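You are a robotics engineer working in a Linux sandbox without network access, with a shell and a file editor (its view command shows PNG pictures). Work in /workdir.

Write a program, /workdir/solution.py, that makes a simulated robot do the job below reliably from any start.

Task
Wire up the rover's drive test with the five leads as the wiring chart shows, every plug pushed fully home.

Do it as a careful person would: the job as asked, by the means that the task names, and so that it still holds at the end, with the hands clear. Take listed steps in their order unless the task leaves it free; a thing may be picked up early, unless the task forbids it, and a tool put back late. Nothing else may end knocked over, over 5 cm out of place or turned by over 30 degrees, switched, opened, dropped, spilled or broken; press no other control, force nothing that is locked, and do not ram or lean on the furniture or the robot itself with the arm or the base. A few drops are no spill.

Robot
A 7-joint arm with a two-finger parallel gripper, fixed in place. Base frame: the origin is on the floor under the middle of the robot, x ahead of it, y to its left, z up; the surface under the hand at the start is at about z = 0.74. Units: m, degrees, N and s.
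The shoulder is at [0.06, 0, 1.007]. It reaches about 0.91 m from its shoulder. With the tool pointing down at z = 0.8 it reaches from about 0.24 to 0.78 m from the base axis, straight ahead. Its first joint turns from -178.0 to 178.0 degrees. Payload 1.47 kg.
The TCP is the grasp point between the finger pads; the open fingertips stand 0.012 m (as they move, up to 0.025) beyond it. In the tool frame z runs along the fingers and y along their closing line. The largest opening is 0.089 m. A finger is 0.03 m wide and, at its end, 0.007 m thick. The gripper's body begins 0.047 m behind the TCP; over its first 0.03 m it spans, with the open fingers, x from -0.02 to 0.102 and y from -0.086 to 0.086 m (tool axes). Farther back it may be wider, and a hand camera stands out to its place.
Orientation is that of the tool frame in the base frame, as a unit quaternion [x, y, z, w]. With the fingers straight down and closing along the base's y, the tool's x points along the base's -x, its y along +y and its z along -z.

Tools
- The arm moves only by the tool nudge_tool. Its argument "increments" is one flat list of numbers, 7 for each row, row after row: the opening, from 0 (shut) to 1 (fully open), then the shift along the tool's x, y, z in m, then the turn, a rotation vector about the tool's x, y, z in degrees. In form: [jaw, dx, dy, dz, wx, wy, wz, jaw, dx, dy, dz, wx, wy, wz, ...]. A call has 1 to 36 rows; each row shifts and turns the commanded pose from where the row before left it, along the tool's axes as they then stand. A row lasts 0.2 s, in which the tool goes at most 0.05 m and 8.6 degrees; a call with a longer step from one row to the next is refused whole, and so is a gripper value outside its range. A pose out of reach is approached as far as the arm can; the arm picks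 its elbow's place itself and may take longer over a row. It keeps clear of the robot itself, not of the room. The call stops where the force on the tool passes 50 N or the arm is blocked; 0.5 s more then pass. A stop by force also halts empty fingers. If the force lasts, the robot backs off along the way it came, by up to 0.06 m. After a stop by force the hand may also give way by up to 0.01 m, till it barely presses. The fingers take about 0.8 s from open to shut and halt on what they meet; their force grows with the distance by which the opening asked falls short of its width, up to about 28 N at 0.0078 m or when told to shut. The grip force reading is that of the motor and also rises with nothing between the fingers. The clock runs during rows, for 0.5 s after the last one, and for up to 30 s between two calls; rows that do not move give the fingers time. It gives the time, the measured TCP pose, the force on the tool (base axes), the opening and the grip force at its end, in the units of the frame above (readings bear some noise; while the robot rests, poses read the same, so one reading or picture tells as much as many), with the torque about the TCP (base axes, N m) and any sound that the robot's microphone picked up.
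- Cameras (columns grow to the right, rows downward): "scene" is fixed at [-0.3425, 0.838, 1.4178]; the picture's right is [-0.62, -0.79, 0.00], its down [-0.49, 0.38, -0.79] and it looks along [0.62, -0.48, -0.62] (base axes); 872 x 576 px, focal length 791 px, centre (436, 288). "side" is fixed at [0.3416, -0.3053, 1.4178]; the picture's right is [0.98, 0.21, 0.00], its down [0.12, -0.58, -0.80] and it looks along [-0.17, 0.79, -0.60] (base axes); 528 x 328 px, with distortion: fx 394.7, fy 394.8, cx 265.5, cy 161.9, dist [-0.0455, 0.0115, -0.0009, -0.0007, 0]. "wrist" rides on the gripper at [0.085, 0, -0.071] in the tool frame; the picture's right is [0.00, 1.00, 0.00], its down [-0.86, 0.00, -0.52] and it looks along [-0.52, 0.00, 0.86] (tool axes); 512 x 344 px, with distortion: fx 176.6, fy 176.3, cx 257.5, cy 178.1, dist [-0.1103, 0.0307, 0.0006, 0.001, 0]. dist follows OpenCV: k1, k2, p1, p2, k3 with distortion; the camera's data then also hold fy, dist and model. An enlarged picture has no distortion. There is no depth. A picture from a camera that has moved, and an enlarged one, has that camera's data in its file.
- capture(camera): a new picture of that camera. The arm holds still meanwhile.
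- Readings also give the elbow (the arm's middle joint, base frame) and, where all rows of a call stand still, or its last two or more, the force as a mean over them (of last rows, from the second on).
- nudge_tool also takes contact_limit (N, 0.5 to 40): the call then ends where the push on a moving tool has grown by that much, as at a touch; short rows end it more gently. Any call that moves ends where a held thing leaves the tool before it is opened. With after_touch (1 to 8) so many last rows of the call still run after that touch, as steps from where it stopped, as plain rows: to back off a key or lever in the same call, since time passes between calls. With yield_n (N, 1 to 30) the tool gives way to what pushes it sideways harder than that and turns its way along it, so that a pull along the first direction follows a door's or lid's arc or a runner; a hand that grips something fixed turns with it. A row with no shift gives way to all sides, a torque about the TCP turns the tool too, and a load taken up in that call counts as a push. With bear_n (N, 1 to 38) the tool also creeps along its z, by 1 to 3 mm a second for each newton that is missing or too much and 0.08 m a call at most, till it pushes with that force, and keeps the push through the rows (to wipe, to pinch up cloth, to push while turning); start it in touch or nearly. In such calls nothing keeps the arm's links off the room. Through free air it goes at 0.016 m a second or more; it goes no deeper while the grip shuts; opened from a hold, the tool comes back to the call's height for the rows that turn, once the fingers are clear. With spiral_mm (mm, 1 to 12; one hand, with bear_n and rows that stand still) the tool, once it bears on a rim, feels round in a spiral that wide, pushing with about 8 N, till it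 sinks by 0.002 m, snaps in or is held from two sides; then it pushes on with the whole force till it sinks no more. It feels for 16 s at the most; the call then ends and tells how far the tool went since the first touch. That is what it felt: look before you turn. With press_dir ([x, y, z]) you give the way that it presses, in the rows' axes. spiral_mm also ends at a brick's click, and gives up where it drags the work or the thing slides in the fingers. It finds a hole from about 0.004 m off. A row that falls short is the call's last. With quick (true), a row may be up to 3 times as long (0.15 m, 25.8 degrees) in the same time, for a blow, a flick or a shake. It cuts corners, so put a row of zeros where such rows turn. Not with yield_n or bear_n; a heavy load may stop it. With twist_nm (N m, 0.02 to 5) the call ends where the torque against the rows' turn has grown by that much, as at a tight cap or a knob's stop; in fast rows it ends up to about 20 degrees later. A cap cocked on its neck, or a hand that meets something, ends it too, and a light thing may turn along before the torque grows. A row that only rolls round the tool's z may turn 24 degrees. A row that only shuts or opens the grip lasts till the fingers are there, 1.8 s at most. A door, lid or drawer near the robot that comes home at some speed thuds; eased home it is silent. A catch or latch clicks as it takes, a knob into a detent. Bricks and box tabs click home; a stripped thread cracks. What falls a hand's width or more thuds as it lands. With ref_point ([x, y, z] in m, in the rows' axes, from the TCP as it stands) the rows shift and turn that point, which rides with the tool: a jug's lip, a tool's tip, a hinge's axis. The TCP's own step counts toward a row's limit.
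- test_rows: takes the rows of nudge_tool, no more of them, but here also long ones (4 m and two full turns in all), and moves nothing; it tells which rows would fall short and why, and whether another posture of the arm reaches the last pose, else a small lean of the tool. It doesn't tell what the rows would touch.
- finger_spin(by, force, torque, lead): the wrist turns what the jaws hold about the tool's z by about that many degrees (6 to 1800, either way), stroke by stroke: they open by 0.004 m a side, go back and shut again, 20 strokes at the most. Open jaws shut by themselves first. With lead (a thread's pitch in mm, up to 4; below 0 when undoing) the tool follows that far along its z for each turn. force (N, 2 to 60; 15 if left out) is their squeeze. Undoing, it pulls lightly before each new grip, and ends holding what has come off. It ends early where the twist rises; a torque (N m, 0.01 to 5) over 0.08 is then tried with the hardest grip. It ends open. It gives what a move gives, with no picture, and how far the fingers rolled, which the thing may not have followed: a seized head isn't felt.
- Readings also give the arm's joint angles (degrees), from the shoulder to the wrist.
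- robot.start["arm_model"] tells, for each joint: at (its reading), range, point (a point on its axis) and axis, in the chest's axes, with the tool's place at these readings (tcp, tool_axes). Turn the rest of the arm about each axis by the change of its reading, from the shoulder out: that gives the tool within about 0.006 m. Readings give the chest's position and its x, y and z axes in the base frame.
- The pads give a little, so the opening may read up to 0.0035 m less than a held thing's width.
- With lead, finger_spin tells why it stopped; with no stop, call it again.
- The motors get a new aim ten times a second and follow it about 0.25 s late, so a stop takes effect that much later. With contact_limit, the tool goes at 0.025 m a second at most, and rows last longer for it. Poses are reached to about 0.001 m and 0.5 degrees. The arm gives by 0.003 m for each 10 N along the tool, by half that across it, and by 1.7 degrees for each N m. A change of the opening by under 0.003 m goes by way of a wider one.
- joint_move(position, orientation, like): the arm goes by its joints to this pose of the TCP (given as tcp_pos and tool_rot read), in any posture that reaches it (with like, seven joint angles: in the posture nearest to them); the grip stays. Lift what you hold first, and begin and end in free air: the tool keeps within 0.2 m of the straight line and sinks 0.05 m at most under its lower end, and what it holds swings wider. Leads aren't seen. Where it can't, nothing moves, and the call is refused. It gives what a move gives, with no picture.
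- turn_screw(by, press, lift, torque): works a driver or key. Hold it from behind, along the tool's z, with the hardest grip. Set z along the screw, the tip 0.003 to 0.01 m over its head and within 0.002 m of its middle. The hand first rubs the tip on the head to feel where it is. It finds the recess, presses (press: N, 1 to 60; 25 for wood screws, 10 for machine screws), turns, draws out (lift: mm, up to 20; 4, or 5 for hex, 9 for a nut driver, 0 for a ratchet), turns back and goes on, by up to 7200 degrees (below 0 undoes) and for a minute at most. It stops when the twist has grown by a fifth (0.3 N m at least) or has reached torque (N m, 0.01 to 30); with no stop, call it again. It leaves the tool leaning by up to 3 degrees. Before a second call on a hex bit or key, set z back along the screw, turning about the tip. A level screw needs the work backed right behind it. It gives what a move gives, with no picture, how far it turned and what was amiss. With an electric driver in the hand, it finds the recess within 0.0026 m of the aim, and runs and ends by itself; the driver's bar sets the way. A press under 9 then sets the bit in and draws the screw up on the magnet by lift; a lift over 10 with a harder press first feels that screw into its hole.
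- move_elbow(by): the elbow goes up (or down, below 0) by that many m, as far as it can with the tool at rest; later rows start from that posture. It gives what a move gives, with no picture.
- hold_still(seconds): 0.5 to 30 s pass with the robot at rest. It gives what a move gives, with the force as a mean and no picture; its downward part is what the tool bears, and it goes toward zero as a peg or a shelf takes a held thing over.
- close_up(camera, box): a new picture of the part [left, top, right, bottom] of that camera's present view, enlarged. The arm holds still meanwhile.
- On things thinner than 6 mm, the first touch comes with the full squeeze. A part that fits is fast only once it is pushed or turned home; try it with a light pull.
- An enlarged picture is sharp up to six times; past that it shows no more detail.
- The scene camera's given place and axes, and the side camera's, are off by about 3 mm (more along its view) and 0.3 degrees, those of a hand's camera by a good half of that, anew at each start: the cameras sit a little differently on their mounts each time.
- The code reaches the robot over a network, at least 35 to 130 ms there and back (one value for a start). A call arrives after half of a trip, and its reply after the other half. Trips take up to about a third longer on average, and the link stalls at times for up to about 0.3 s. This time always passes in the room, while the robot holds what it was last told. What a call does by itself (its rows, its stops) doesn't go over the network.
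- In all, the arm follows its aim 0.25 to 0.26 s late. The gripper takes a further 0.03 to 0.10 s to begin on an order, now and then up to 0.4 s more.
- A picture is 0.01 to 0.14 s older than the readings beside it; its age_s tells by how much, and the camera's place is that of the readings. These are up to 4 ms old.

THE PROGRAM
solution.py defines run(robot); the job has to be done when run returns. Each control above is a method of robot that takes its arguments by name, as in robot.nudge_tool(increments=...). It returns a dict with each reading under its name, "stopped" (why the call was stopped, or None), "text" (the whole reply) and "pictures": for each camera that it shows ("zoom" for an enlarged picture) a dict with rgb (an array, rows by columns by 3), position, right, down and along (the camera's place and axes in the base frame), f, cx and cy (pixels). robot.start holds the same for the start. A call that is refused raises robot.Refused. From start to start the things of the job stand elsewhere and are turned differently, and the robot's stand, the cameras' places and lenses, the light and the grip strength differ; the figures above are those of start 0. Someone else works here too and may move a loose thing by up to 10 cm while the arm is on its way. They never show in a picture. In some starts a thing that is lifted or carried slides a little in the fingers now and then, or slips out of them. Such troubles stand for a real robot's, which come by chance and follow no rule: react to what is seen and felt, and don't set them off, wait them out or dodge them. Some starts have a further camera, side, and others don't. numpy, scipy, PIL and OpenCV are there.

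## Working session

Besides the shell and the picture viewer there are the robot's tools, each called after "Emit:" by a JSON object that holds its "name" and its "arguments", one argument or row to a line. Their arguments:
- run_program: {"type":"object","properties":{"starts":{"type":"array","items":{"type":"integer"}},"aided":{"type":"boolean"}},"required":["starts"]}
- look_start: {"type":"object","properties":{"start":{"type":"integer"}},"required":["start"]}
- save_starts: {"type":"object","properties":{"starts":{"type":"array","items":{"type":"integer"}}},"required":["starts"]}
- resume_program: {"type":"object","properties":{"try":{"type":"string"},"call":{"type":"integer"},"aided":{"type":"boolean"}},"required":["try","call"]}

Start 0 reads:
clock: 0.0
tcp_pos: [0.2077, 0.3444, 1.0165]
tool_rot: [0.0, 1.0, 0.0, 0.001]
contact_force: [-0.5, -0.3, -0.1]
moment: [0.0, -0.02, 0.0]
finger_gap: 0.0889
grasp_force: 0.1
joint angles: [63.6, -20.0, 2.8, 128.7, 0.9, 71.2, -114.1]
elbow: [0.0354, -0.0444, 1.2992]
chest position: [0.0, 0.0, 1.0071]
chest axes: [[1.0, 0.0002, 0.0], [-0.0002, 1.0, 0.0], [0.0, 0.0, 1.0]]
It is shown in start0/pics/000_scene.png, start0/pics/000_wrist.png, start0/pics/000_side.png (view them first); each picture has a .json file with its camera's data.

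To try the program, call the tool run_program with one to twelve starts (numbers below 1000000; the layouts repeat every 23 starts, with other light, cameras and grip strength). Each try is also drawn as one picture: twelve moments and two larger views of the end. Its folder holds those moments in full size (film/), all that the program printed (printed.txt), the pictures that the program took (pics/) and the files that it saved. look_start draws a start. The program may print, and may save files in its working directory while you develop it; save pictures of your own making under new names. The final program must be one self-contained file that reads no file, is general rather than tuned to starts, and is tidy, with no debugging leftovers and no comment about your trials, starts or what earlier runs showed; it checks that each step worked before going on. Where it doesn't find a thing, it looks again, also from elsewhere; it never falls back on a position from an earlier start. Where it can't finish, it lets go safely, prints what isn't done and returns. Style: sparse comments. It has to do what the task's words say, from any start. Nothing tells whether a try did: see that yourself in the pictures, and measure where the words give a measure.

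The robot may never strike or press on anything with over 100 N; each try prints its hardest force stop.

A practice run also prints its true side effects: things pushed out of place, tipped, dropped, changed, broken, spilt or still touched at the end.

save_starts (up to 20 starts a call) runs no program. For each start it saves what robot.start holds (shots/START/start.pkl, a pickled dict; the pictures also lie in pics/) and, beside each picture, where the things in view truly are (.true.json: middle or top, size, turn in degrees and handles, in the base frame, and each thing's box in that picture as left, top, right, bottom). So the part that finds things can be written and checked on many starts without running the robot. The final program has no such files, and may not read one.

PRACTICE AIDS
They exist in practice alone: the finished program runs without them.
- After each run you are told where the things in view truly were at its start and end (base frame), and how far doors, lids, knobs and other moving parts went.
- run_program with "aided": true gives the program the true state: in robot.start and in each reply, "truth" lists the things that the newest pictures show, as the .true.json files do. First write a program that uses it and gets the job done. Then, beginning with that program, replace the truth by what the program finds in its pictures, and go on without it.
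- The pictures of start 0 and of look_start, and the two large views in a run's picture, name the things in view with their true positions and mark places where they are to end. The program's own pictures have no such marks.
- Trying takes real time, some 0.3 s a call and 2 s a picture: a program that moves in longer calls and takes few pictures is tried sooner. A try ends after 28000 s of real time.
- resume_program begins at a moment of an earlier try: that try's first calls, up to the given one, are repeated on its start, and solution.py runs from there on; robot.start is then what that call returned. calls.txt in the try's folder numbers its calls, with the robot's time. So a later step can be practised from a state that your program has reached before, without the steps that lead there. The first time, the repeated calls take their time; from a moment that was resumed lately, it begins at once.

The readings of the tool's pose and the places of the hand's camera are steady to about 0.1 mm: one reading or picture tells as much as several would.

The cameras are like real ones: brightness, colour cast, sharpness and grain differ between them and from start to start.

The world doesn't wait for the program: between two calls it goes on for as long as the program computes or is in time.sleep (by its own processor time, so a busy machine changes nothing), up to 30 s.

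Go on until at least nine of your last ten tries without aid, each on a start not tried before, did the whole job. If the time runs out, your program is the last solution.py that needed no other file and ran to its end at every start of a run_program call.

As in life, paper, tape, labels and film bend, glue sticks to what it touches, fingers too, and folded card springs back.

```bash
cd /workdir; ls -laR . | head -50; cat start0/pics/*.json; nproc; free -g; python3 -c "import cv2, scipy, numpy; print(cv2.__version__, scipy.__version__, numpy.__version__)"
```

```text
.:
total 16
drwxr-xr-x  4 agent agent 4096 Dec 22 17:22 .
drwxr-xr-x 22 root  root  4096 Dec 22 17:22 ..
drwxr-xr-x  2 agent agent 4096 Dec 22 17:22 pics
drwxr-xr-x  3 agent agent 4096 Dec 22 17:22 start0

./pics:
total 8
drwxr-xr-x 2 agent agent 4096 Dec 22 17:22 .
drwxr-xr-x 4 agent agent 4096 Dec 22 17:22 ..

./start0:
total 12
drwxr-xr-x 3 agent agent 4096 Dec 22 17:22 .
drwxr-xr-x 4 agent agent 4096 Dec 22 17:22 ..
drwxr-xr-x 2 agent agent 4096 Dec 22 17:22 pics

./start0/pics:
total 1200
drwxr-xr-x 2 agent agent   4096 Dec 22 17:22 .
drwxr-xr-x 3 agent agent   4096 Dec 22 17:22 ..
-rw-r--r-- 1 agent agent    198 Jan  1  1970 000_scene.json
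-rw-r--r-- 1 agent agent 689343 Jan  1  1970 000_scene.png
-rw-r--r-- 1 agent agent    277 Jan  1  1970 000_side.json
-rw-r--r-- 1 agent agent 259061 Jan  1  1970 000_side.png
-rw-r--r-- 1 agent agent    270 Jan  1  1970 000_wrist.json
-rw-r--r-- 1 agent agent 253091 Jan  1  1970 000_wrist.png
{"position": [-0.3425, 0.838, 1.4178], "right": [-0.6152, -0.7884, 0.0], "down": [-0.4875, 0.3804, -0.786], "along": [0.6196, -0.4835, -0.6183], "f": 791.3, "cx": 436.0, "cy": 288.0, "age_s": 0.095}{"position": [0.3416, -0.3053, 1.4178], "right": [0.9786, 0.2059, 0.0], "down": [0.1228, -0.5836, -0.8027], "along": [-0.1653, 0.7855, -0.5964], "f": 394.7, "cx": 265.5, "cy": 161.9, "fy": 394.8, "dist": [-0.0455, 0.0115, -0.0009, -0.0007, 0], "model": "radial", "age_s": 0.09}{"position": [0.1227, 0.345, 1.0866], "right": [-0.0003, 1.0, -0.0002], "down": [0.8558, 0.0003, 0.5173], "along": [0.5173, -0.0, -0.8558], "f": 176.6, "cx": 257.5, "cy": 178.1, "fy": 176.3, "dist": [-0.1103, 0.0307, 0.0006, 0.001, 0], "model": "radial", "age_s": 0.107}2
               total        used        free      shared  buff/cache   available
Mem:               3           0           3           0           0           3
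Swap:              0           0           0
4.12.0 1.16.1 2.3.5
```

View /workdir/start0/pics/000_scene.png

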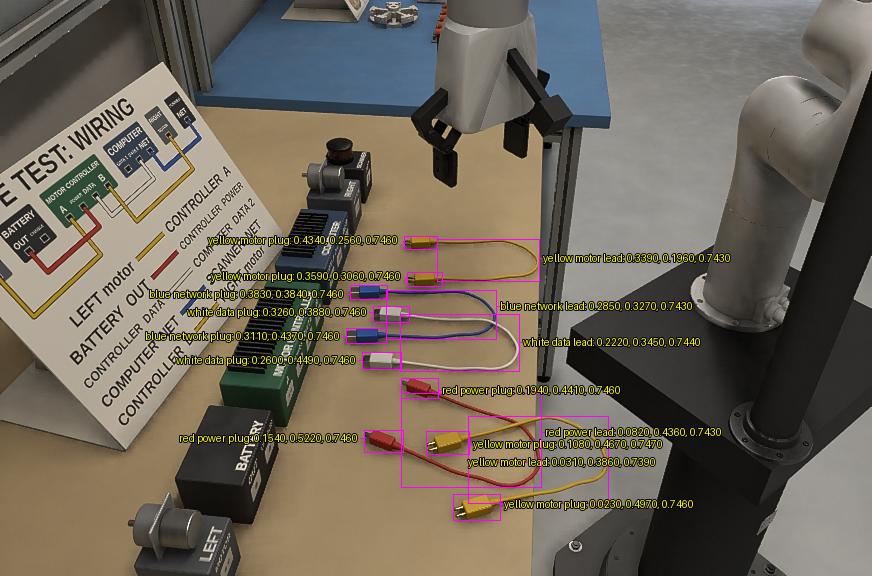

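View /workdir/start0/pics/000_wrist.png

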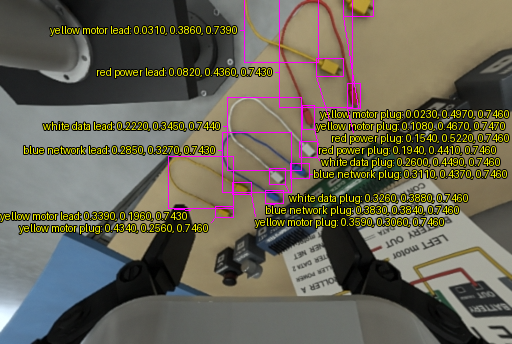

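View /workdir/start0/pics/000_side.png

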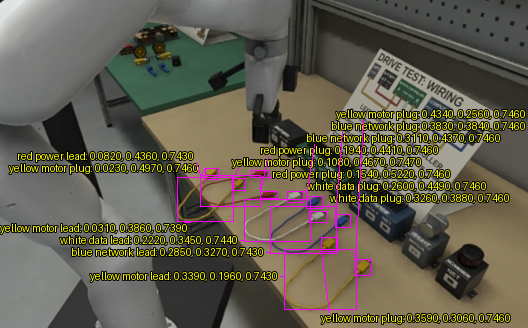

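Emit:
{"name": "save_starts", "arguments": {
  "starts": [0,1,2,3,4,5,6,7,8,9,10,11,12,13,14,15,16,17,18,19]
}}

```text
shots/0: start.pkl, pics/000_scene.true.json, pics/000_wrist.true.json, pics/000_side.true.json
shots/1: start.pkl, pics/000_scene.true.json, pics/000_wrist.true.json, pics/000_side.true.json
shots/2: start.pkl, pics/000_scene.true.json, pics/000_wrist.true.json, pics/000_side.true.json
shots/3: start.pkl, pics/000_scene.true.json, pics/000_wrist.true.json, pics/000_side.true.json
shots/4: start.pkl, pics/000_scene.true.json, pics/000_wrist.true.json, pics/000_side.true.json
shots/5: start.pkl, pics/000_scene.true.json, pics/000_wrist.true.json, pics/000_side.true.json
shots/6: start.pkl, pics/000_scene.true.json, pics/000_wrist.true.json, pics/000_side.true.json
shots/7: start.pkl, pics/000_scene.true.json, pics/000_wrist.true.json, pics/000_side.true.json
shots/8: start.pkl, pics/000_scene.true.json, pics/000_wrist.true.json, pics/000_side.true.json
shots/9: start.pkl, pics/000_scene.true.json, pics/000_wrist.true.json, pics/000_side.true.json
shots/10: start.pkl, pics/000_scene.true.json, pics/000_wrist.true.json, pics/000_side.true.json
shots/11: start.pkl, pics/000_scene.true.json, pics/000_wrist.true.json, pics/000_side.true.json
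shots/12: start.pkl, pics/000_scene.true.json, pics/000_wrist.true.json, pics/000_side.true.json
shots/13: start.pkl, pics/000_scene.true.json, pics/000_wrist.true.json, pics/000_side.true.json
shots/14: start.pkl, pics/000_scene.true.json, pics/000_wrist.true.json, pics/000_side.true.json
shots/15: start.pkl, pics/000_scene.true.json, pics/000_wrist.true.json, pics/000_side.true.json
shots/16: start.pkl, pics/000_scene.true.json, pics/000_wrist.true.json, pics/000_side.true.json
shots/17: start.pkl, pics/000_scene.true.json, pics/000_wrist.true.json, pics/000_side.true.json
shots/18: start.pkl, pics/000_scene.true.json, pics/000_wrist.true.json, pics/000_side.true.json
shots/19: start.pkl, pics/000_scene.true.json, pics/000_wrist.true.json, pics/000_side.true.json
```

Emit:
{"name": "save_starts", "arguments": {
  "starts": [20,21,22,23,24,25]
}}

```text
shots/20: start.pkl, pics/000_scene.true.json, pics/000_wrist.true.json, pics/000_side.true.json
shots/21: start.pkl, pics/000_scene.true.json, pics/000_wrist.true.json, pics/000_side.true.json
shots/22: start.pkl, pics/000_scene.true.json, pics/000_wrist.true.json, pics/000_side.true.json
shots/23: start.pkl, pics/000_scene.true.json, pics/000_wrist.true.json, pics/000_side.true.json
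shots/24: start.pkl, pics/000_scene.true.json, pics/000_wrist.true.json, pics/000_side.true.json
shots/25: start.pkl, pics/000_scene.true.json, pics/000_wrist.true.json, pics/000_side.true.json
```

```bash
cd /workdir; ls -R shots/0 pics | head -30; cat shots/0/pics/000_scene.true.json; python3 -c "
import pickle
s=pickle.load(open('shots/0/start.pkl','rb'))
for k,v in s.items():
    if k=='pictures':
        for c,p in v.items(): print(c,{a:(b.shape if a=='rgb' else b) for a,b in p.items()})
    else: print(k,':',v)
"; pip list 2>/dev/null; fc-list | head
```

```text
pics:

shots/0:
pics
start.pkl

shots/0/pics:
000_scene.json
000_scene.png
000_scene.true.json
000_side.json
000_side.png
000_side.true.json
000_wrist.json
000_wrist.png
000_wrist.true.json
{"time_s": 0.0, "things": [{"name": "yellow motor lead", "centre": [0.031, 0.386, 0.739], "corners": [[0.043, 0.331, 0.737], [0.1, 0.446, 0.747], [0.016, 0.477, 0.747], [-0.016, 0.345, 0.729]], "top_z": 0.747, "box": [468, 416, 608, 503]}, {"name": "yellow motor plug", "centre": [0.023, 0.497, 0.746], "size": [0.017, 0.013, 0.048], "yaw": -20.0, "tilt": 90, "foot_top_z": [0.74, 0.753], "box": [453, 494, 500, 520]}, {"name": "yellow motor plug", "centre": [0.108, 0.467, 0.747], "size": [0.017, 0.013, 0.048], "yaw": -20.0, "tilt": 89, "foot_top_z": [0.74, 0.754], "box": [426, 431, 469, 454]}, {"name": "red power lead", "centre": [0.082, 0.436, 0.743], "corners": [[0.175, 0.432, 0.746], [0.135, 0.512, 0.746], [0.019, 0.439, 0.742], [0.053, 0.388, 0.742]], "top_z": 0.746, "box": [401, 393, 541, 487]}, {"name": "red power plug", "centre": [0.154, 0.522, 0.746], "size": [0.013, 0.013, 0.048], "yaw": -64.0, "tilt": 90, "foot_top_z": [0.74, 0.753], "box": [364, 430, 403, 452]}, {"name": "red power plug", "centre": [0.194, 0.441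, 0.746], "size": [0.013, 0.013, 0.048], "yaw": -64.0, "tilt": 90, "foot_top_z": [0.74, 0.753], "box": [401, 378, 438, 398]}, {"name": "white data lead", "centre": [0.222, 0.345, 0.744], "corners": [[0.21, 0.29, 0.746], [0.31, 0.372, 0.746], [0.245, 0.433, 0.747], [0.161, 0.325, 0.742]], "top_z": 0.747, "box": [400, 314, 519, 371]}, {"name": "white data plug", "centre": [0.26, 0.449, 0.746], "size": [0.017, 0.013, 0.047], "yaw": -43.0, "tilt": 90, "foot_top_z": [0.74, 0.753], "box": [362, 352, 401, 369]}, {"name": "white data plug", "centre": [0.326, 0.388, 0.746], "size": [0.017, 0.013, 0.047], "yaw": -45.0, "tilt": 90, "foot_top_z": [0.74, 0.753], "box": [373, 306, 409, 322]}, {"name": "blue network lead", "centre": [0.285, 0.327, 0.743], "corners": [[0.281, 0.27, 0.742], [0.369, 0.365, 0.746], [0.297, 0.419, 0.746], [0.228, 0.3, 0.742]], "top_z": 0.746, "box": [386, 290, 496, 339]}, {"name": "blue network plug", "centre": [0.311, 0.437, 0.746], "size": [0.016, 0.013, 0.051], "yaw": -36.0, "tilt": 90, "foot_top_z": [0.74, 0.753], "box": [346, 328, 386, 343]}, {"name": "blue network plug", "centre": [0.383, 0.384, 0.746], "size": [0.016, 0.013, 0.051], "yaw": -36.0, "tilt": 90, "foot_top_z": [0.74, 0.753], "box": [350, 285, 387, 299]}, {"name": "yellow motor lead", "centre": [0.339, 0.196, 0.743], "corners": [[0.337, 0.139, 0.742], [0.421, 0.238, 0.746], [0.347, 0.288, 0.746], [0.283, 0.167, 0.742]], "top_z": 0.746, "box": [437, 239, 539, 281]}, {"name": "yellow motor plug", "centre": [0.359, 0.306, 0.746], "size": [0.017, 0.013, 0.048], "yaw": -34.0, "tilt": 90, "foot_top_z": [0.74, 0.753], "box": [407, 272, 442, 286]}, {"name": "yellow motor plug", "centre": [0.434, 0.256, 0.746], "size": [0.017, 0.013, 0.048], "yaw": -34.0, "tilt": 90, "foot_top_z": [0.74, 0.753], "box":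 [404, 236, 437, 249]}]}stopped : None
text : clock: 0.0
tcp_pos: [0.2077, 0.3444, 1.0165]
tool_rot: [0.0, 1.0, 0.0, 0.001]
contact_force: [-0.5, -0.3, -0.1]
moment: [0.0, -0.02, 0.0]
finger_gap: 0.0889
grasp_force: 0.1
joint angles: [63.6, -20.0, 2.8, 128.7, 0.9, 71.2, -114.1]
elbow: [0.0354, -0.0444, 1.2992]
chest position: [0.0, 0.0, 1.0071]
chest axes: [[1.0, 0.0002, 0.0], [-0.0002, 1.0, 0.0], [0.0, 0.0, 1.0]]
clock : 0.0
tcp_pos : [0.2077, 0.3444, 1.0165]
tool_rot : [0.0, 1.0, 0.0, 0.001]
contact_force : [-0.5, -0.3, -0.1]
moment : [0.0, -0.02, 0.0]
finger_gap : 0.0889
grasp_force : 0.1
joint angles : [63.6, -20.0, 2.8, 128.7, 0.9, 71.2, -114.1]
elbow : [0.0354, -0.0444, 1.2992]
chest position : [0.0, 0.0, 1.0071]
chest axes : [[1.0, 0.0002, 0.0], [-0.0002, 1.0, 0.0], [0.0, 0.0, 1.0]]
scene {'position': array([-0.3425,  0.838 ,  1.4178]), 'right': array([-0.6152, -0.7884,  0.    ]), 'down': array([-0.4875,  0.3804, -0.786 ]), 'along': array([ 0.6196, -0.4835, -0.6183]), 'f': 791.3, 'cx': 436.0, 'cy': 288.0, 'age_s': 0.095, 'rgb': (576, 872, 3)}
wrist {'position': array([0.1227, 0.345 , 1.0866]), 'right': array([-3.e-04,  1.e+00, -2.e-04]), 'down': array([8.558e-01, 3.000e-04, 5.173e-01]), 'along': array([ 0.5173, -0.    , -0.8558]), 'f': 176.6, 'cx': 257.5, 'cy': 178.1, 'fy': 176.3, 'dist': array([-0.1103,  0.0307,  0.0006,  0.001 ,  0.    ]), 'model': 'radial', 'age_s': 0.107, 'rgb': (344, 512, 3)}
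side {'position': array([ 0.3416, -0.3053,  1.4178]), 'right': array([0.9786, 0.2059, 0.    ]), 'down': array([ 0.1228, -0.5836, -0.8027]), 'along': array([-0.1653,  0.7855, -0.5964]), 'f': 394.7, 'cx': 265.5, 'cy': 161.9, 'fy': 394.8, 'dist': array([-0.0455,  0.0115, -0.0009, -0.0007,  0.    ]), 'model': 'radial', 'age_s': 0.09, 'rgb': (328, 528, 3)}
arm_model : {'at': [63.58, -19.96, 2.82, 128.74, 0.94, 71.2, -114.06], 'range': [[-175.0, 175.0], [-116.0, 118.0], [-175.0, 175.0], [-3.0, 181.0], [-175.0, 175.0], [-95.0, 178.0], [-175.0, 175.0]], 'point': [[0.06, 0.0, 0.0], [0.06, 0.0, 0.0], [0.0155, -0.0896, 0.2754], [0.0351, -0.0443, 0.2933], [0.1764, 0.275, 0.2563], [0.1764, 0.275, 0.2563], [0.2075, 0.3444, 0.1593]], 'axis': [[0.0, 0.0, 1.0], [-0.8956, 0.4449, 0.0], [-0.1519, -0.3058, 0.9399], [-0.9151, 0.4029, -0.0168], [0.3865, 0.8642, -0.3222], [-0.913, 0.4079, -0.0012], [0.0012, -0.0004, -1.0]], 'slides': [False, False, False, False, False, False, False], 'tcp': [0.2077, 0.3443, 0.0095], 'tool_axes': [[-1.0, 0.0002, -0.0012], [0.0002, 1.0, -0.0004], [0.0012, -0.0004, -1.0]]}bash: fc-list: command not found
```

View /workdir/v/sc0.png

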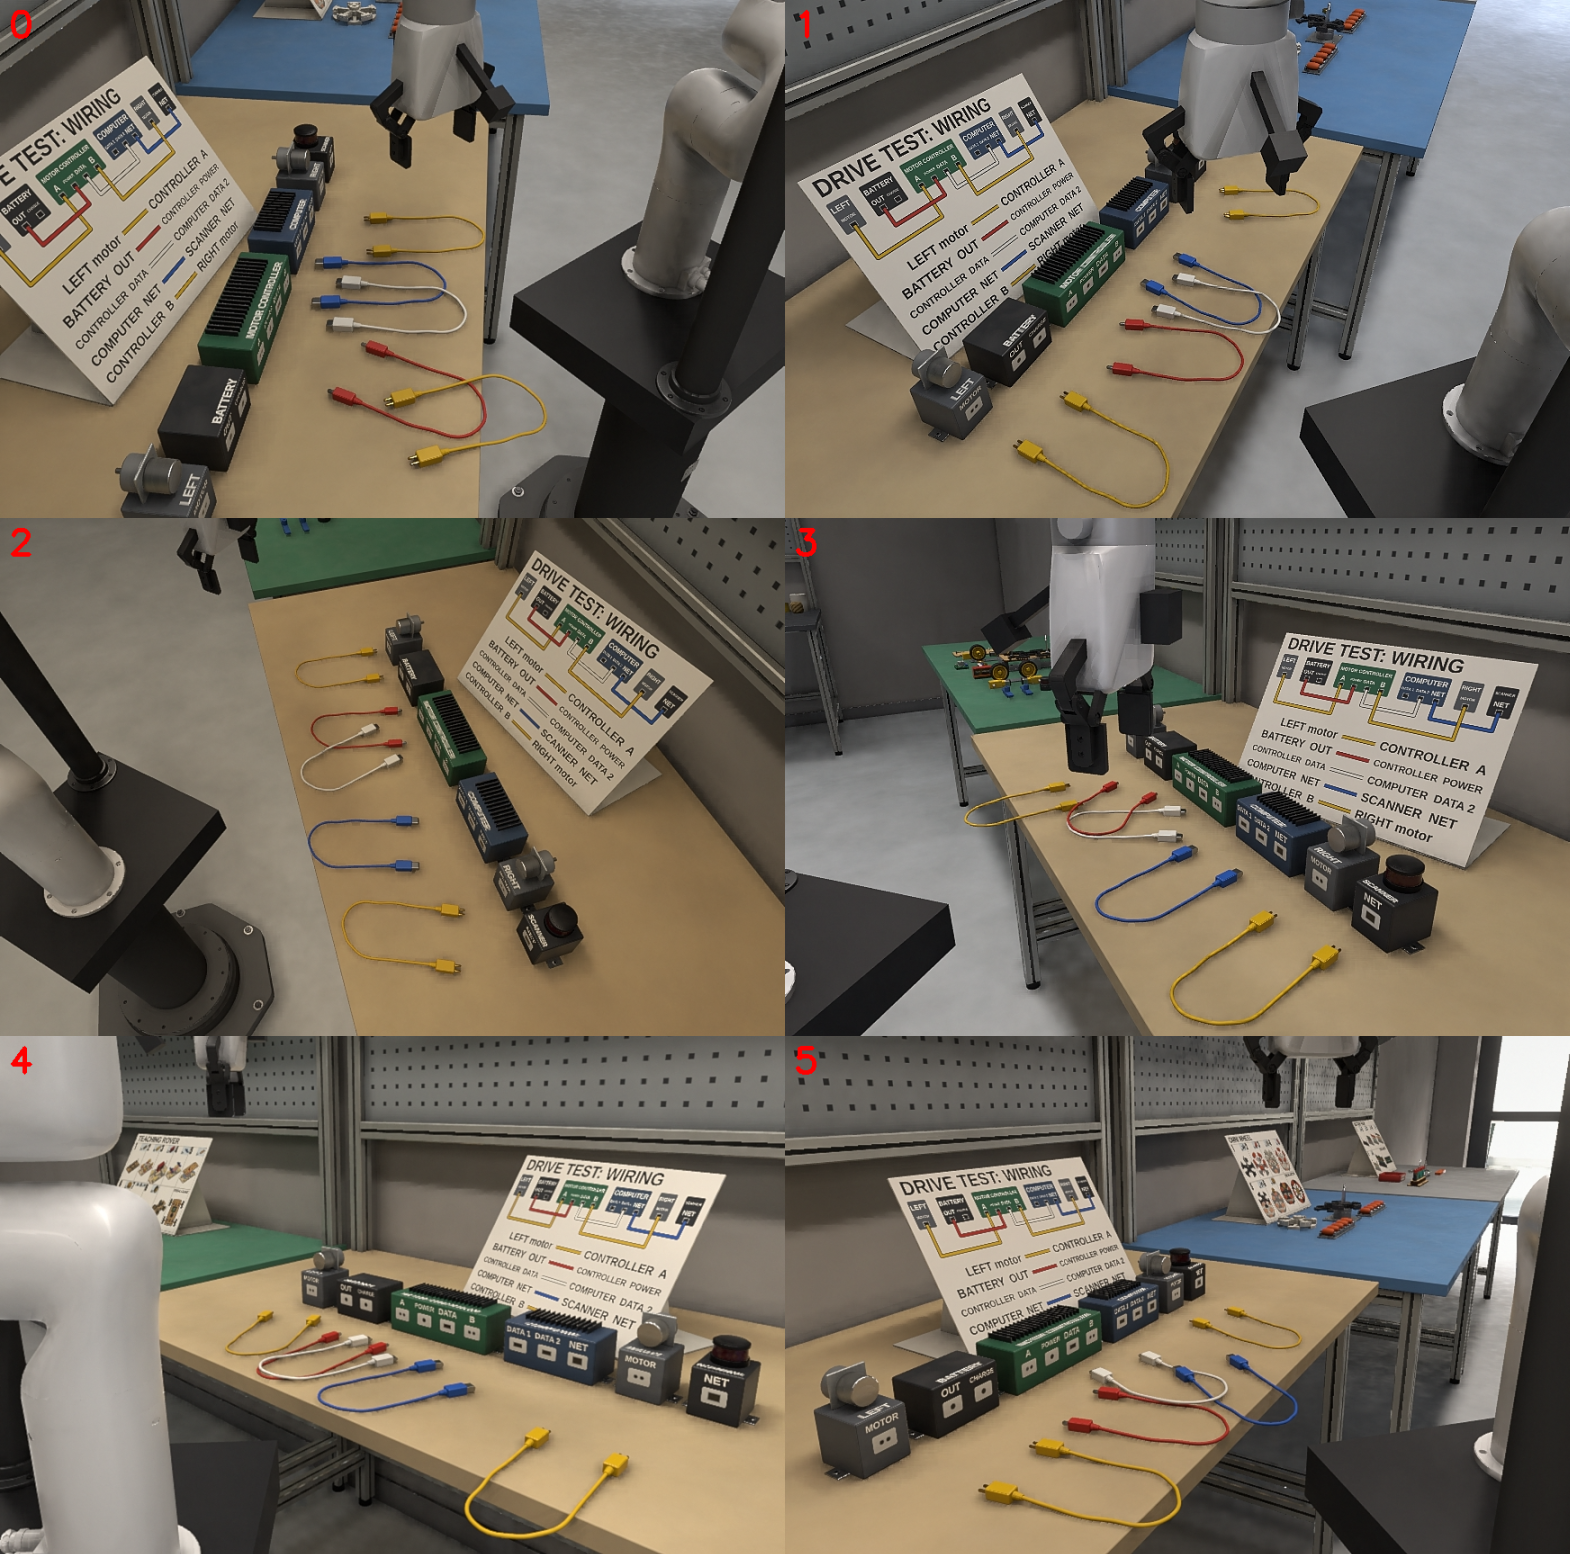

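View /workdir/v/sc1.png

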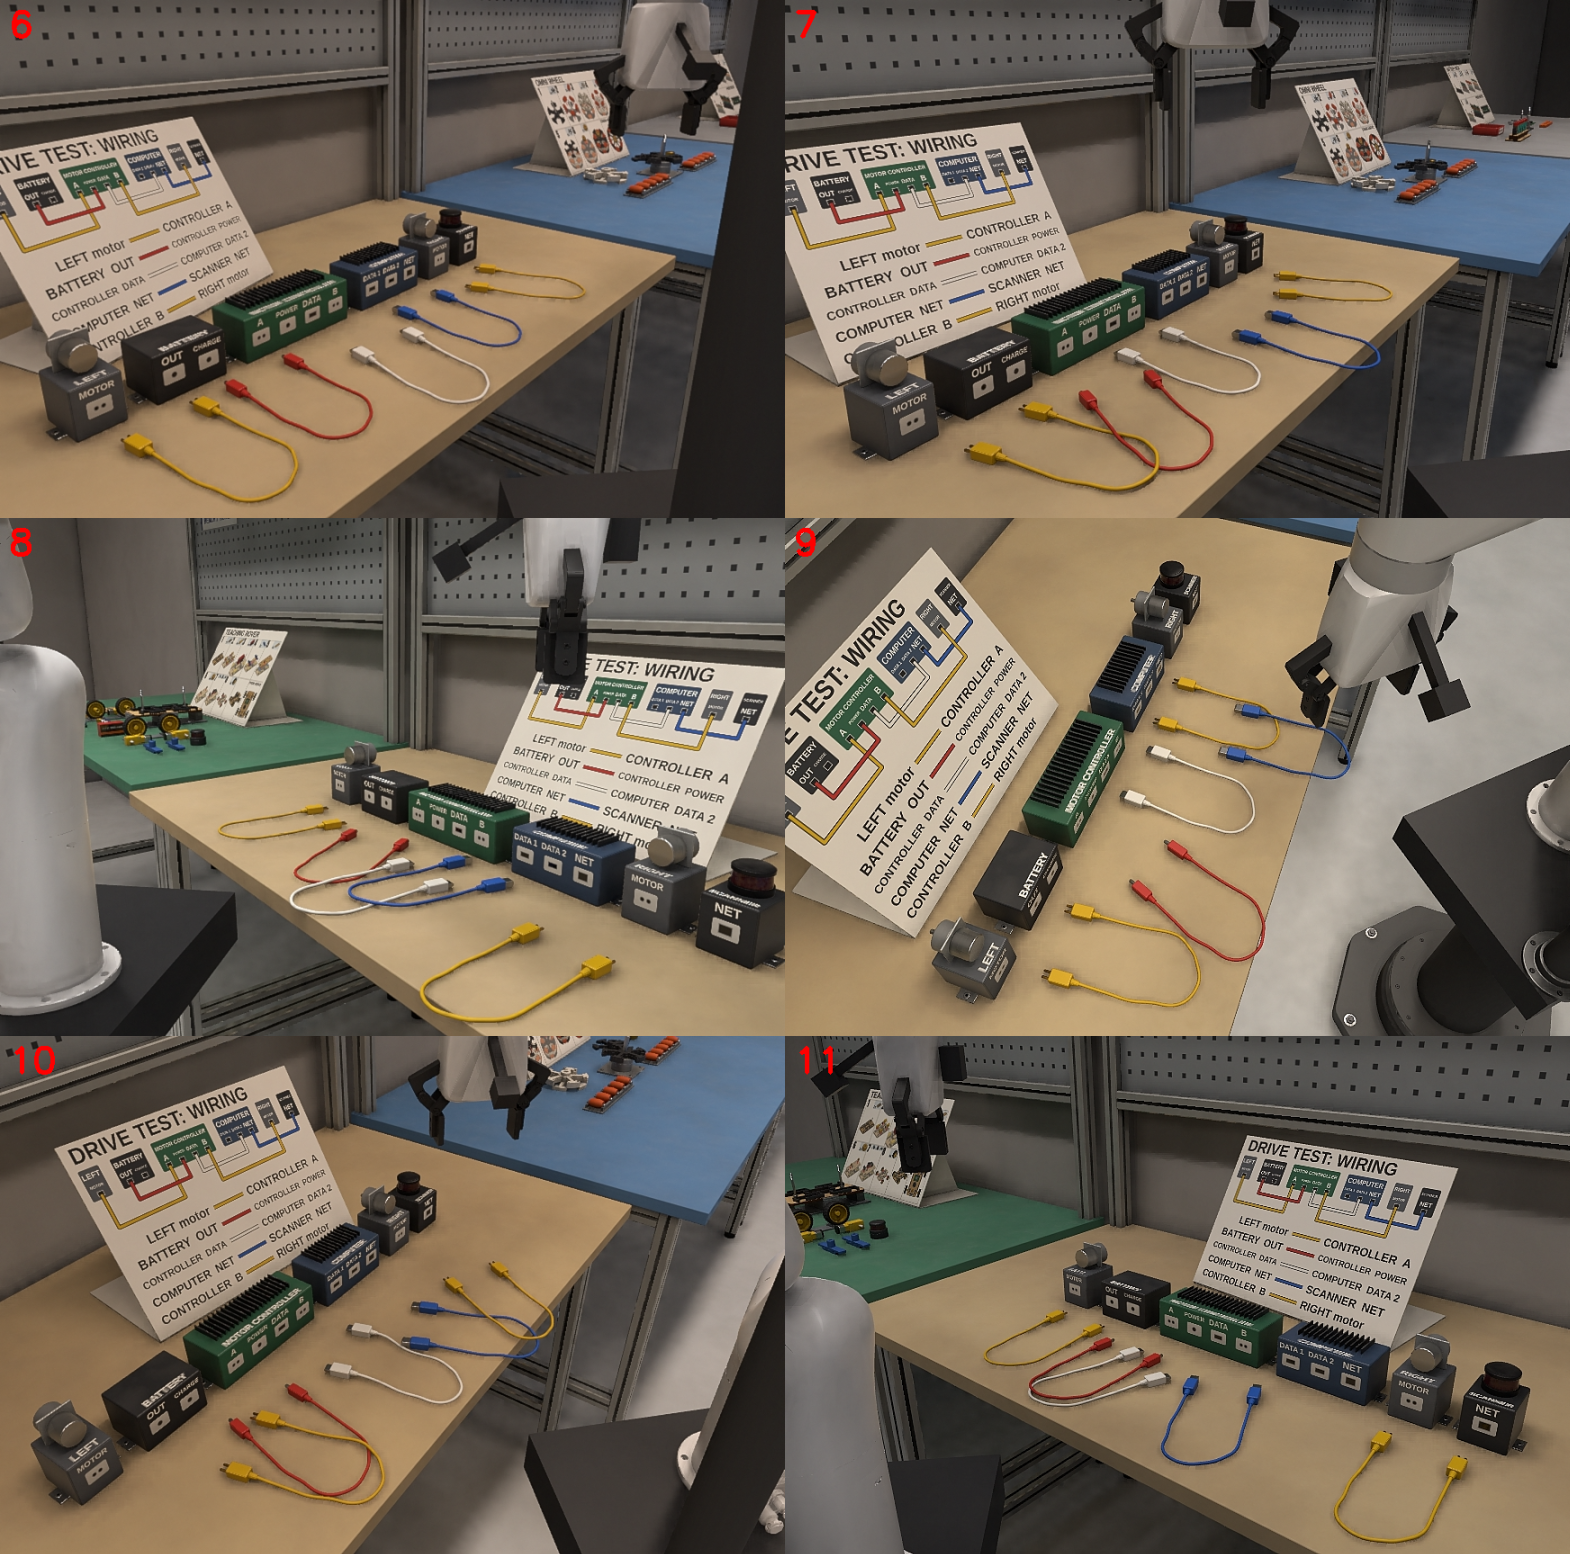

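View /workdir/v/sc2.png

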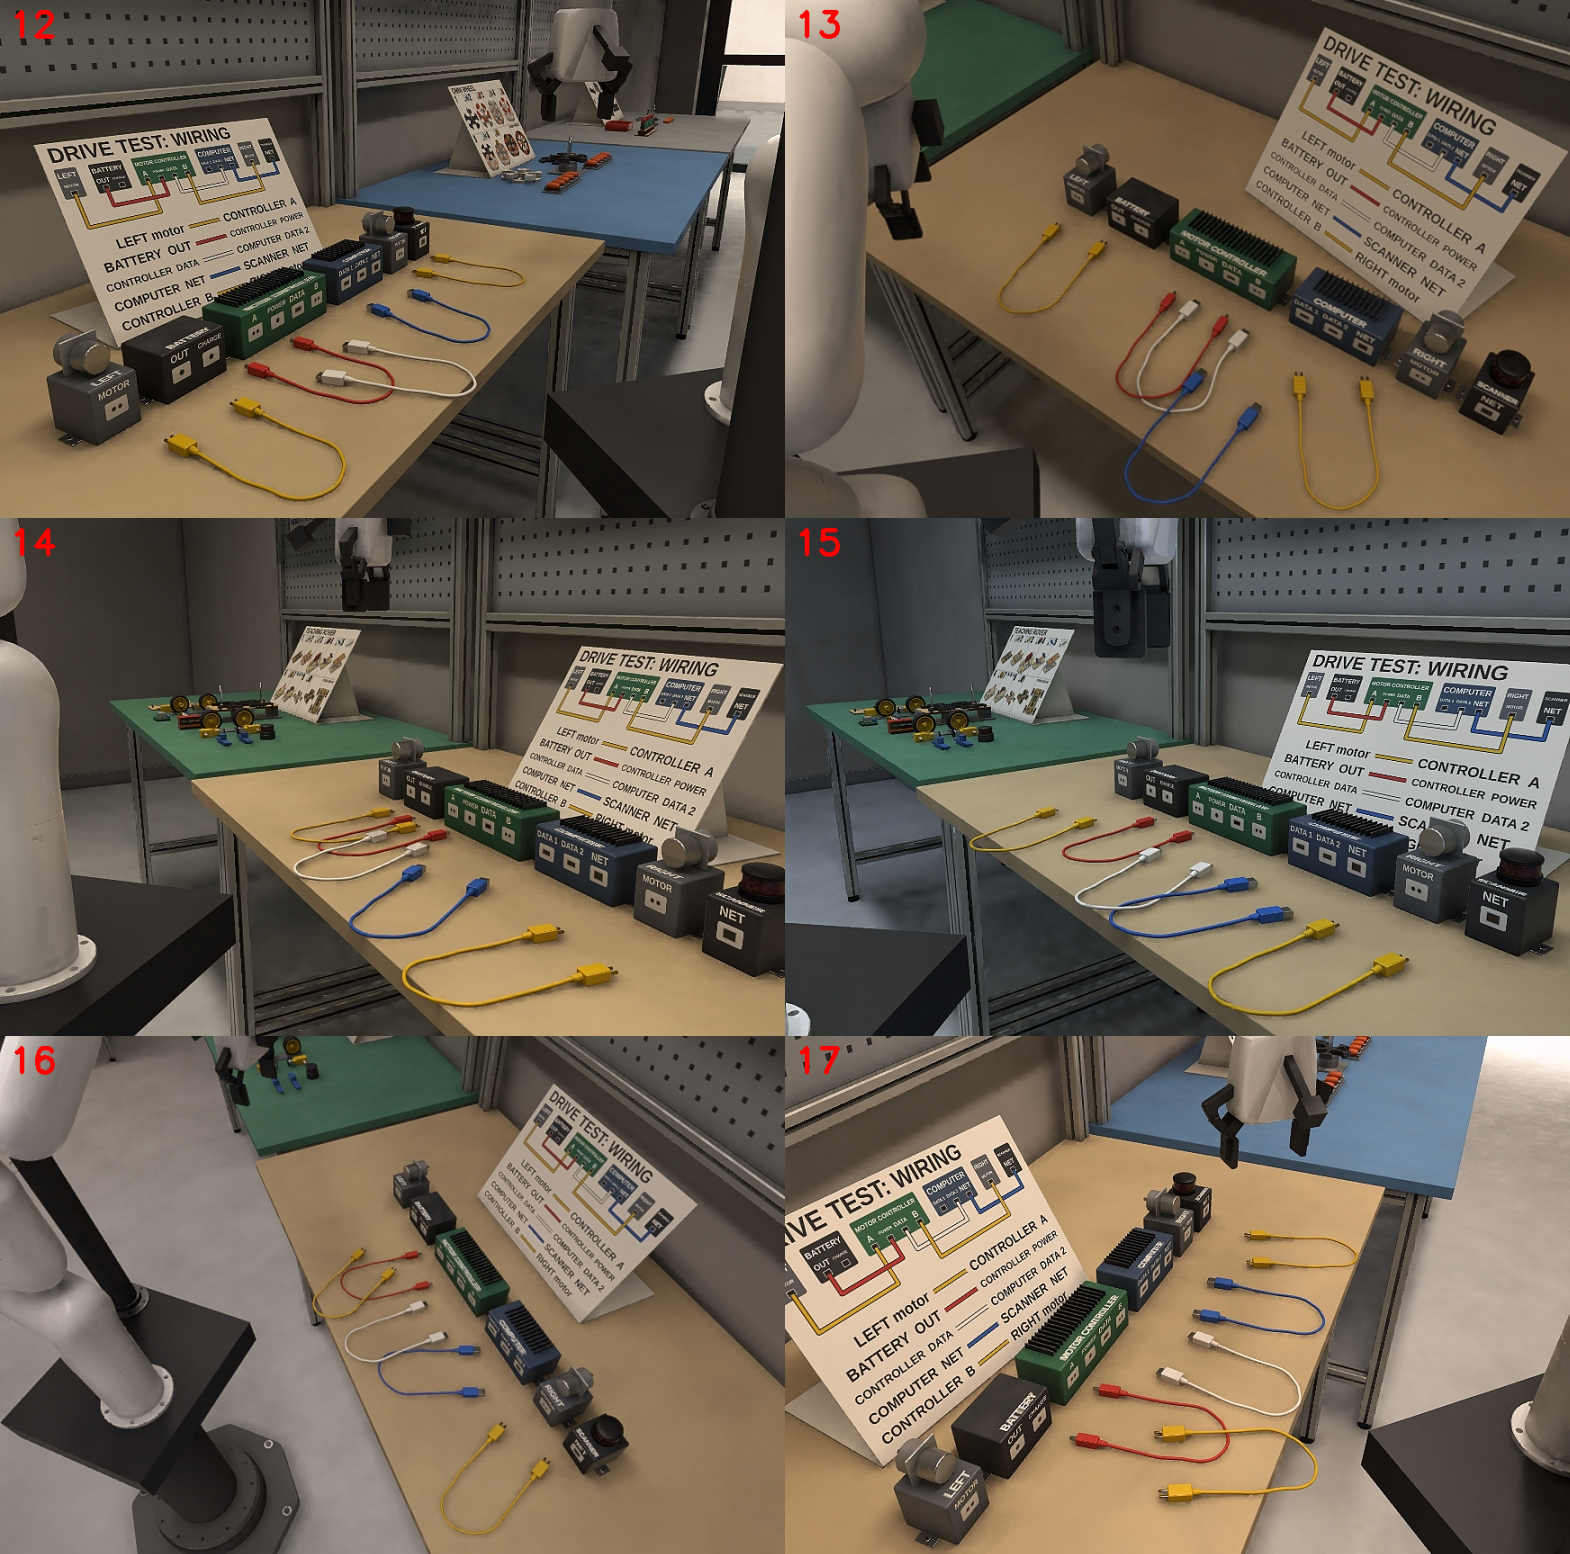

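View /workdir/v/sc3.png

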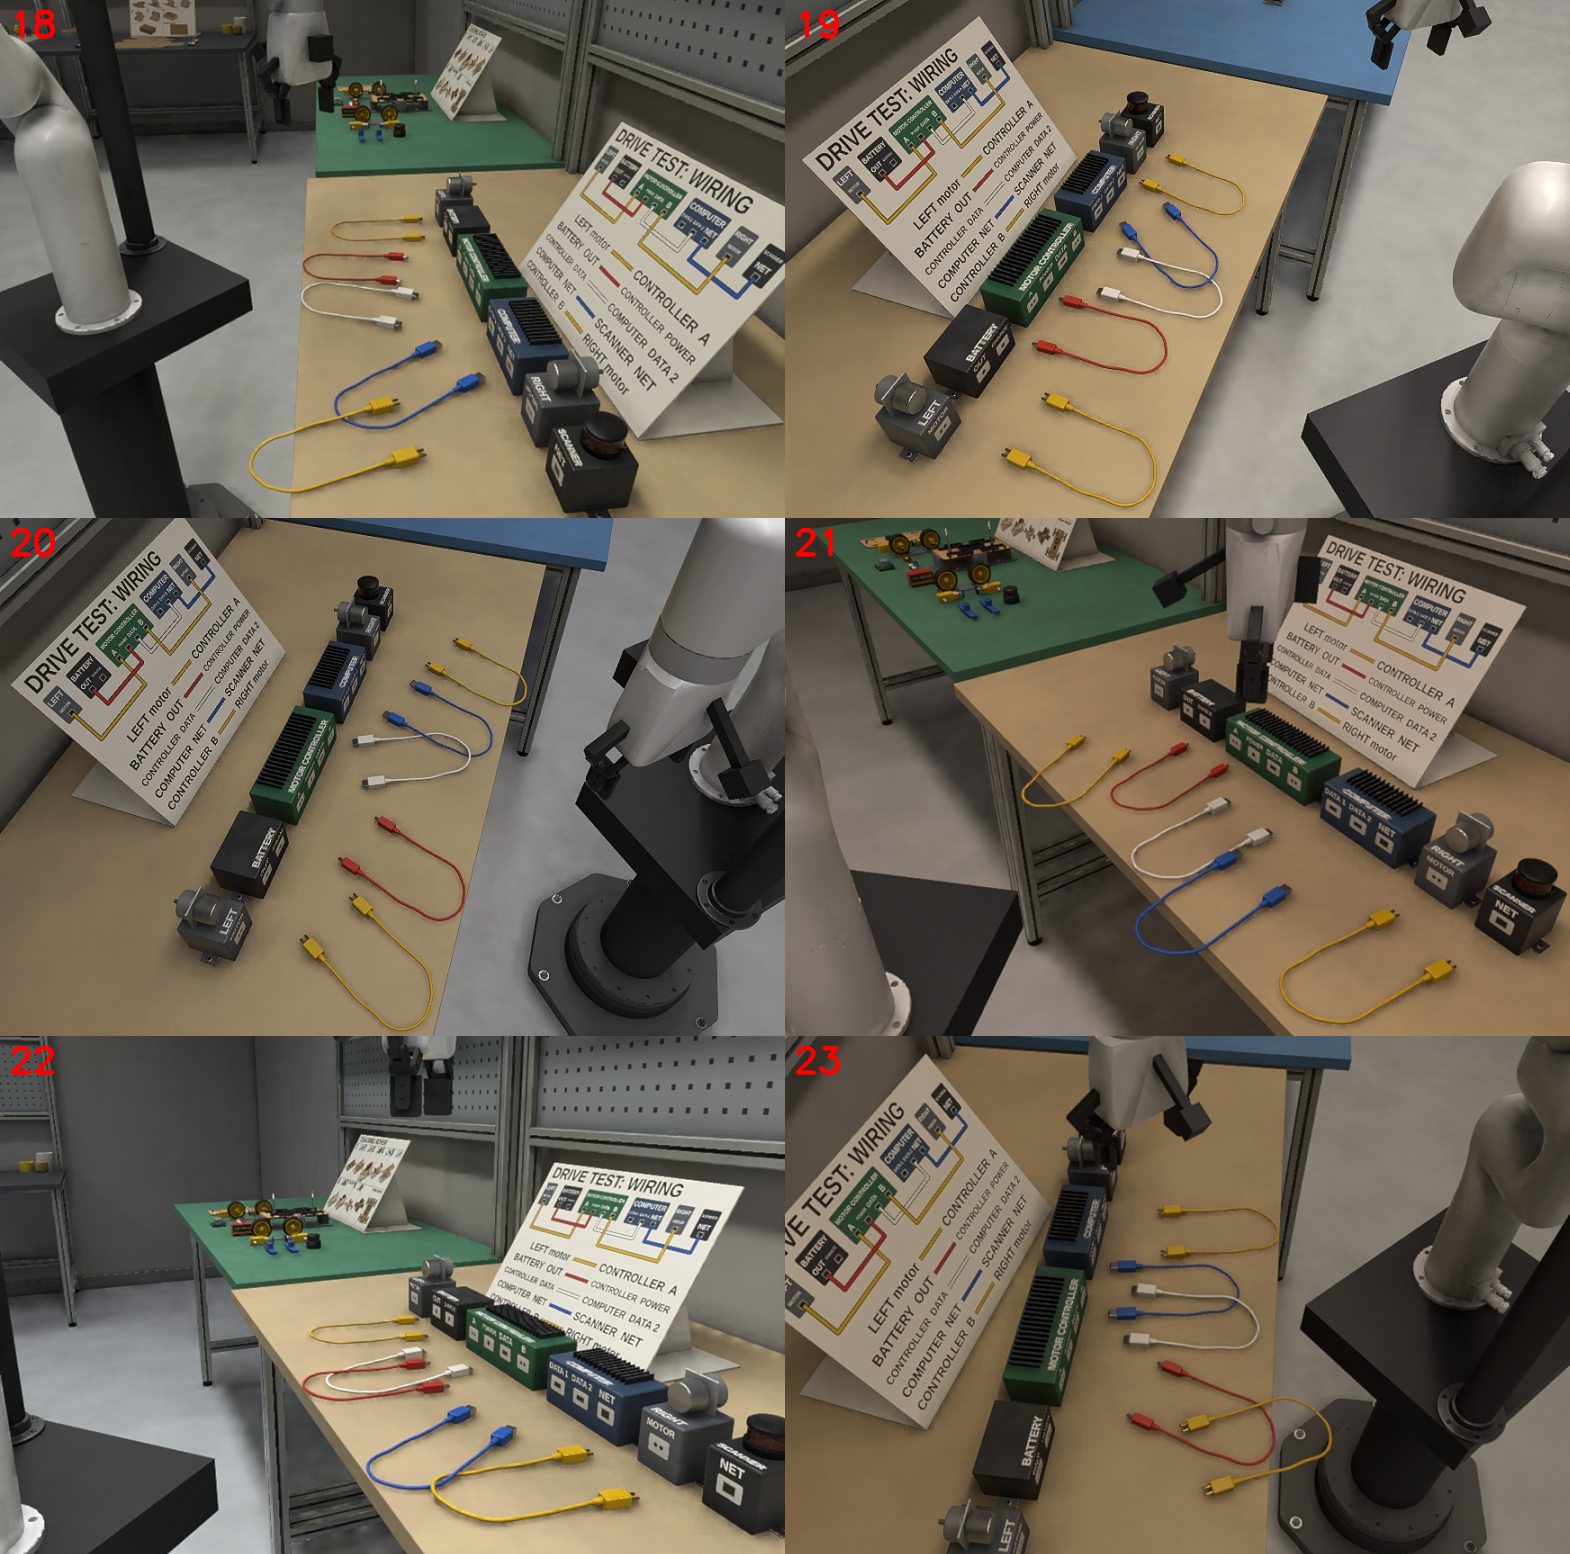

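```bash
cd /workdir
cat > base.py <<'E'
import math
import time

import cv2
import numpy as np
from scipy.optimize import least_squares
from scipy.spatial.transform import Rotation as Rot

UP = np.array([0.0, 0.0, 1.0])


def unit(v):
    v = np.asarray(v, float)
    return v / np.linalg.norm(v)


def tool_axes(heading, lean=0.0):
    """Fingers down, camera behind the heading, fingertips leaning ahead by lean degrees."""
    h = unit([heading[0], heading[1], 0.0])
    c, s = math.cos(math.radians(lean)), math.sin(math.radians(lean))
    z = h * s - UP * c
    x = -h * c - UP * s
    return np.column_stack([x, np.cross(z, x), z])


class Arm:
    def __init__(self, robot):
        self.robot = robot
        self.jaw = 1.0
        self.take(robot.start)

    def take(self, r):
        self.last = r
        self.p = np.array(r["tcp_pos"], float)
        self.R = Rot.from_quat(r["tool_rot"]).as_matrix()
        return r

    def rows(self, goals, step=0.04, turn=8.0, jaw=None):
        jaw = self.jaw if jaw is None else jaw
        p, R, out = self.p, self.R, []
        for gp, gR in goals:
            w = Rot.from_matrix(R.T @ gR).as_rotvec(degrees=True)
            n = max(1, math.ceil(np.linalg.norm(gp - p) / step), math.ceil(np.linalg.norm(w) / turn))
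            d, dR = (gp - p) / n, Rot.from_rotvec(w / n, degrees=True).as_matrix()
            for _ in range(n):
                out.append([jaw, *(R.T @ d), *(w / n)])
                R = R @ dR
            p = gp
        return out

    def run(self, rows, **kw):
        for i in range(0, len(rows), 36):
            r = self.take(self.robot.nudge_tool(increments=[float(v) for row in rows[i:i + 36] for v in row], **kw))
            if r["stopped"]:
                break
        self.jaw = rows[-1][0]
        return r

    def go(self, p, R=None, step=0.04, jaw=None, **kw):
        return self.run(self.rows([(np.asarray(p, float), self.R if R is None else R)], step, jaw=jaw), **kw)
E
python3 - <<'E'
import pickle,numpy as np
s=pickle.load(open('/workdir/shots/0/start.pkl','rb'))
p=s['pictures']['scene']
def bp(u,v,z):
    d=p['along']+p['right']*(u-p['cx'])/p['f']+p['down']*(v-p['cy'])/p['f']
    return p['position']+d*(z-p['position'][2])/d[2]
for n,u,v in [('ctrl L foot',283,428),('ctrl R foot',324,322),('batt L',251,525),('comp R',350,255),('scan R',371,190),('edge',533,500),('edge',541,140)]:
    print(n,bp(u,v,.74))
E
```

```text
ctrl L foot [0.24127479 0.60194953 0.74      ]
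ctrl R foot [0.37028404 0.46840532 0.74      ]
batt L [0.14769643 0.69092546 0.74      ]
comp R [0.47568297 0.35912435 0.74      ]
scan R [0.60794349 0.23189778 0.74      ]
edge [-0.00430407  0.44693688  0.74      ]
edge [ 0.56232339 -0.11013638  0.74      ]
```

```bash
cd /workdir; cat base.py > solution.py; cat >> solution.py <<'E'

import pickle
def run(robot):
    a = Arm(robot)
    h = unit([1, 1, 0]); l = np.array([-h[1], h[0], 0])
    c = np.array([0.305, 0.535, 0.74])
    out = {}
    r = a.go(c - h * 0.10 + UP * 0.22, tool_axes(h, 0)); print(r["text"]); print(r["pictures"].keys())
    r = robot.capture(camera="wrist"); print(r["text"]); out["top"] = r["pictures"]
    r = a.go(c - h * 0.04 + UP * 0.07, tool_axes(h, 20)); print(r["text"])
    r = robot.capture(camera="wrist"); out["n"] = r["pictures"]
    r = robot.close_up(camera="wrist", box=[150, 120, 360, 260]); print(r["text"]); out["nz"] = r["pictures"]
    print({k: (v.shape if k == "rgb" else v) for k, v in r["pictures"]["zoom"].items()})
    r = robot.close_up(camera="wrist", box=[0, 0, 512, 344]); print(r["text"]); out["nz2"] = r["pictures"]
    print({k: (v.shape if k == "rgb" else v) for k, v in r["pictures"]["zoom"].items()})
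    r = robot.close_up(camera="wrist", box=[220, 170, 280, 230]); print(r["text"]); out["nz3"] = r["pictures"]
    print({k: (v.shape if k == "rgb" else v) for k, v in r["pictures"]["zoom"].items()})
    for name, p in [("y", [0.108, 0.467, 0.747]), ("r", [0.154, 0.522, 0.746]), ("w", [0.26, 0.449, 0.746]), ("b", [0.311, 0.437, 0.746])]:
        p = np.array(p)
        a.go(a.p + UP * 0.05)
        r = a.go(p + UP * 0.05 + h * 0.03, tool_axes(h, 0)); print(r["text"])
        r = robot.close_up(camera="wrist", box=[197, 100, 317, 190]); out[name] = r["pictures"]
    pickle.dump(out, open("out.pkl", "wb"))
E
```

```text
(no output)
```

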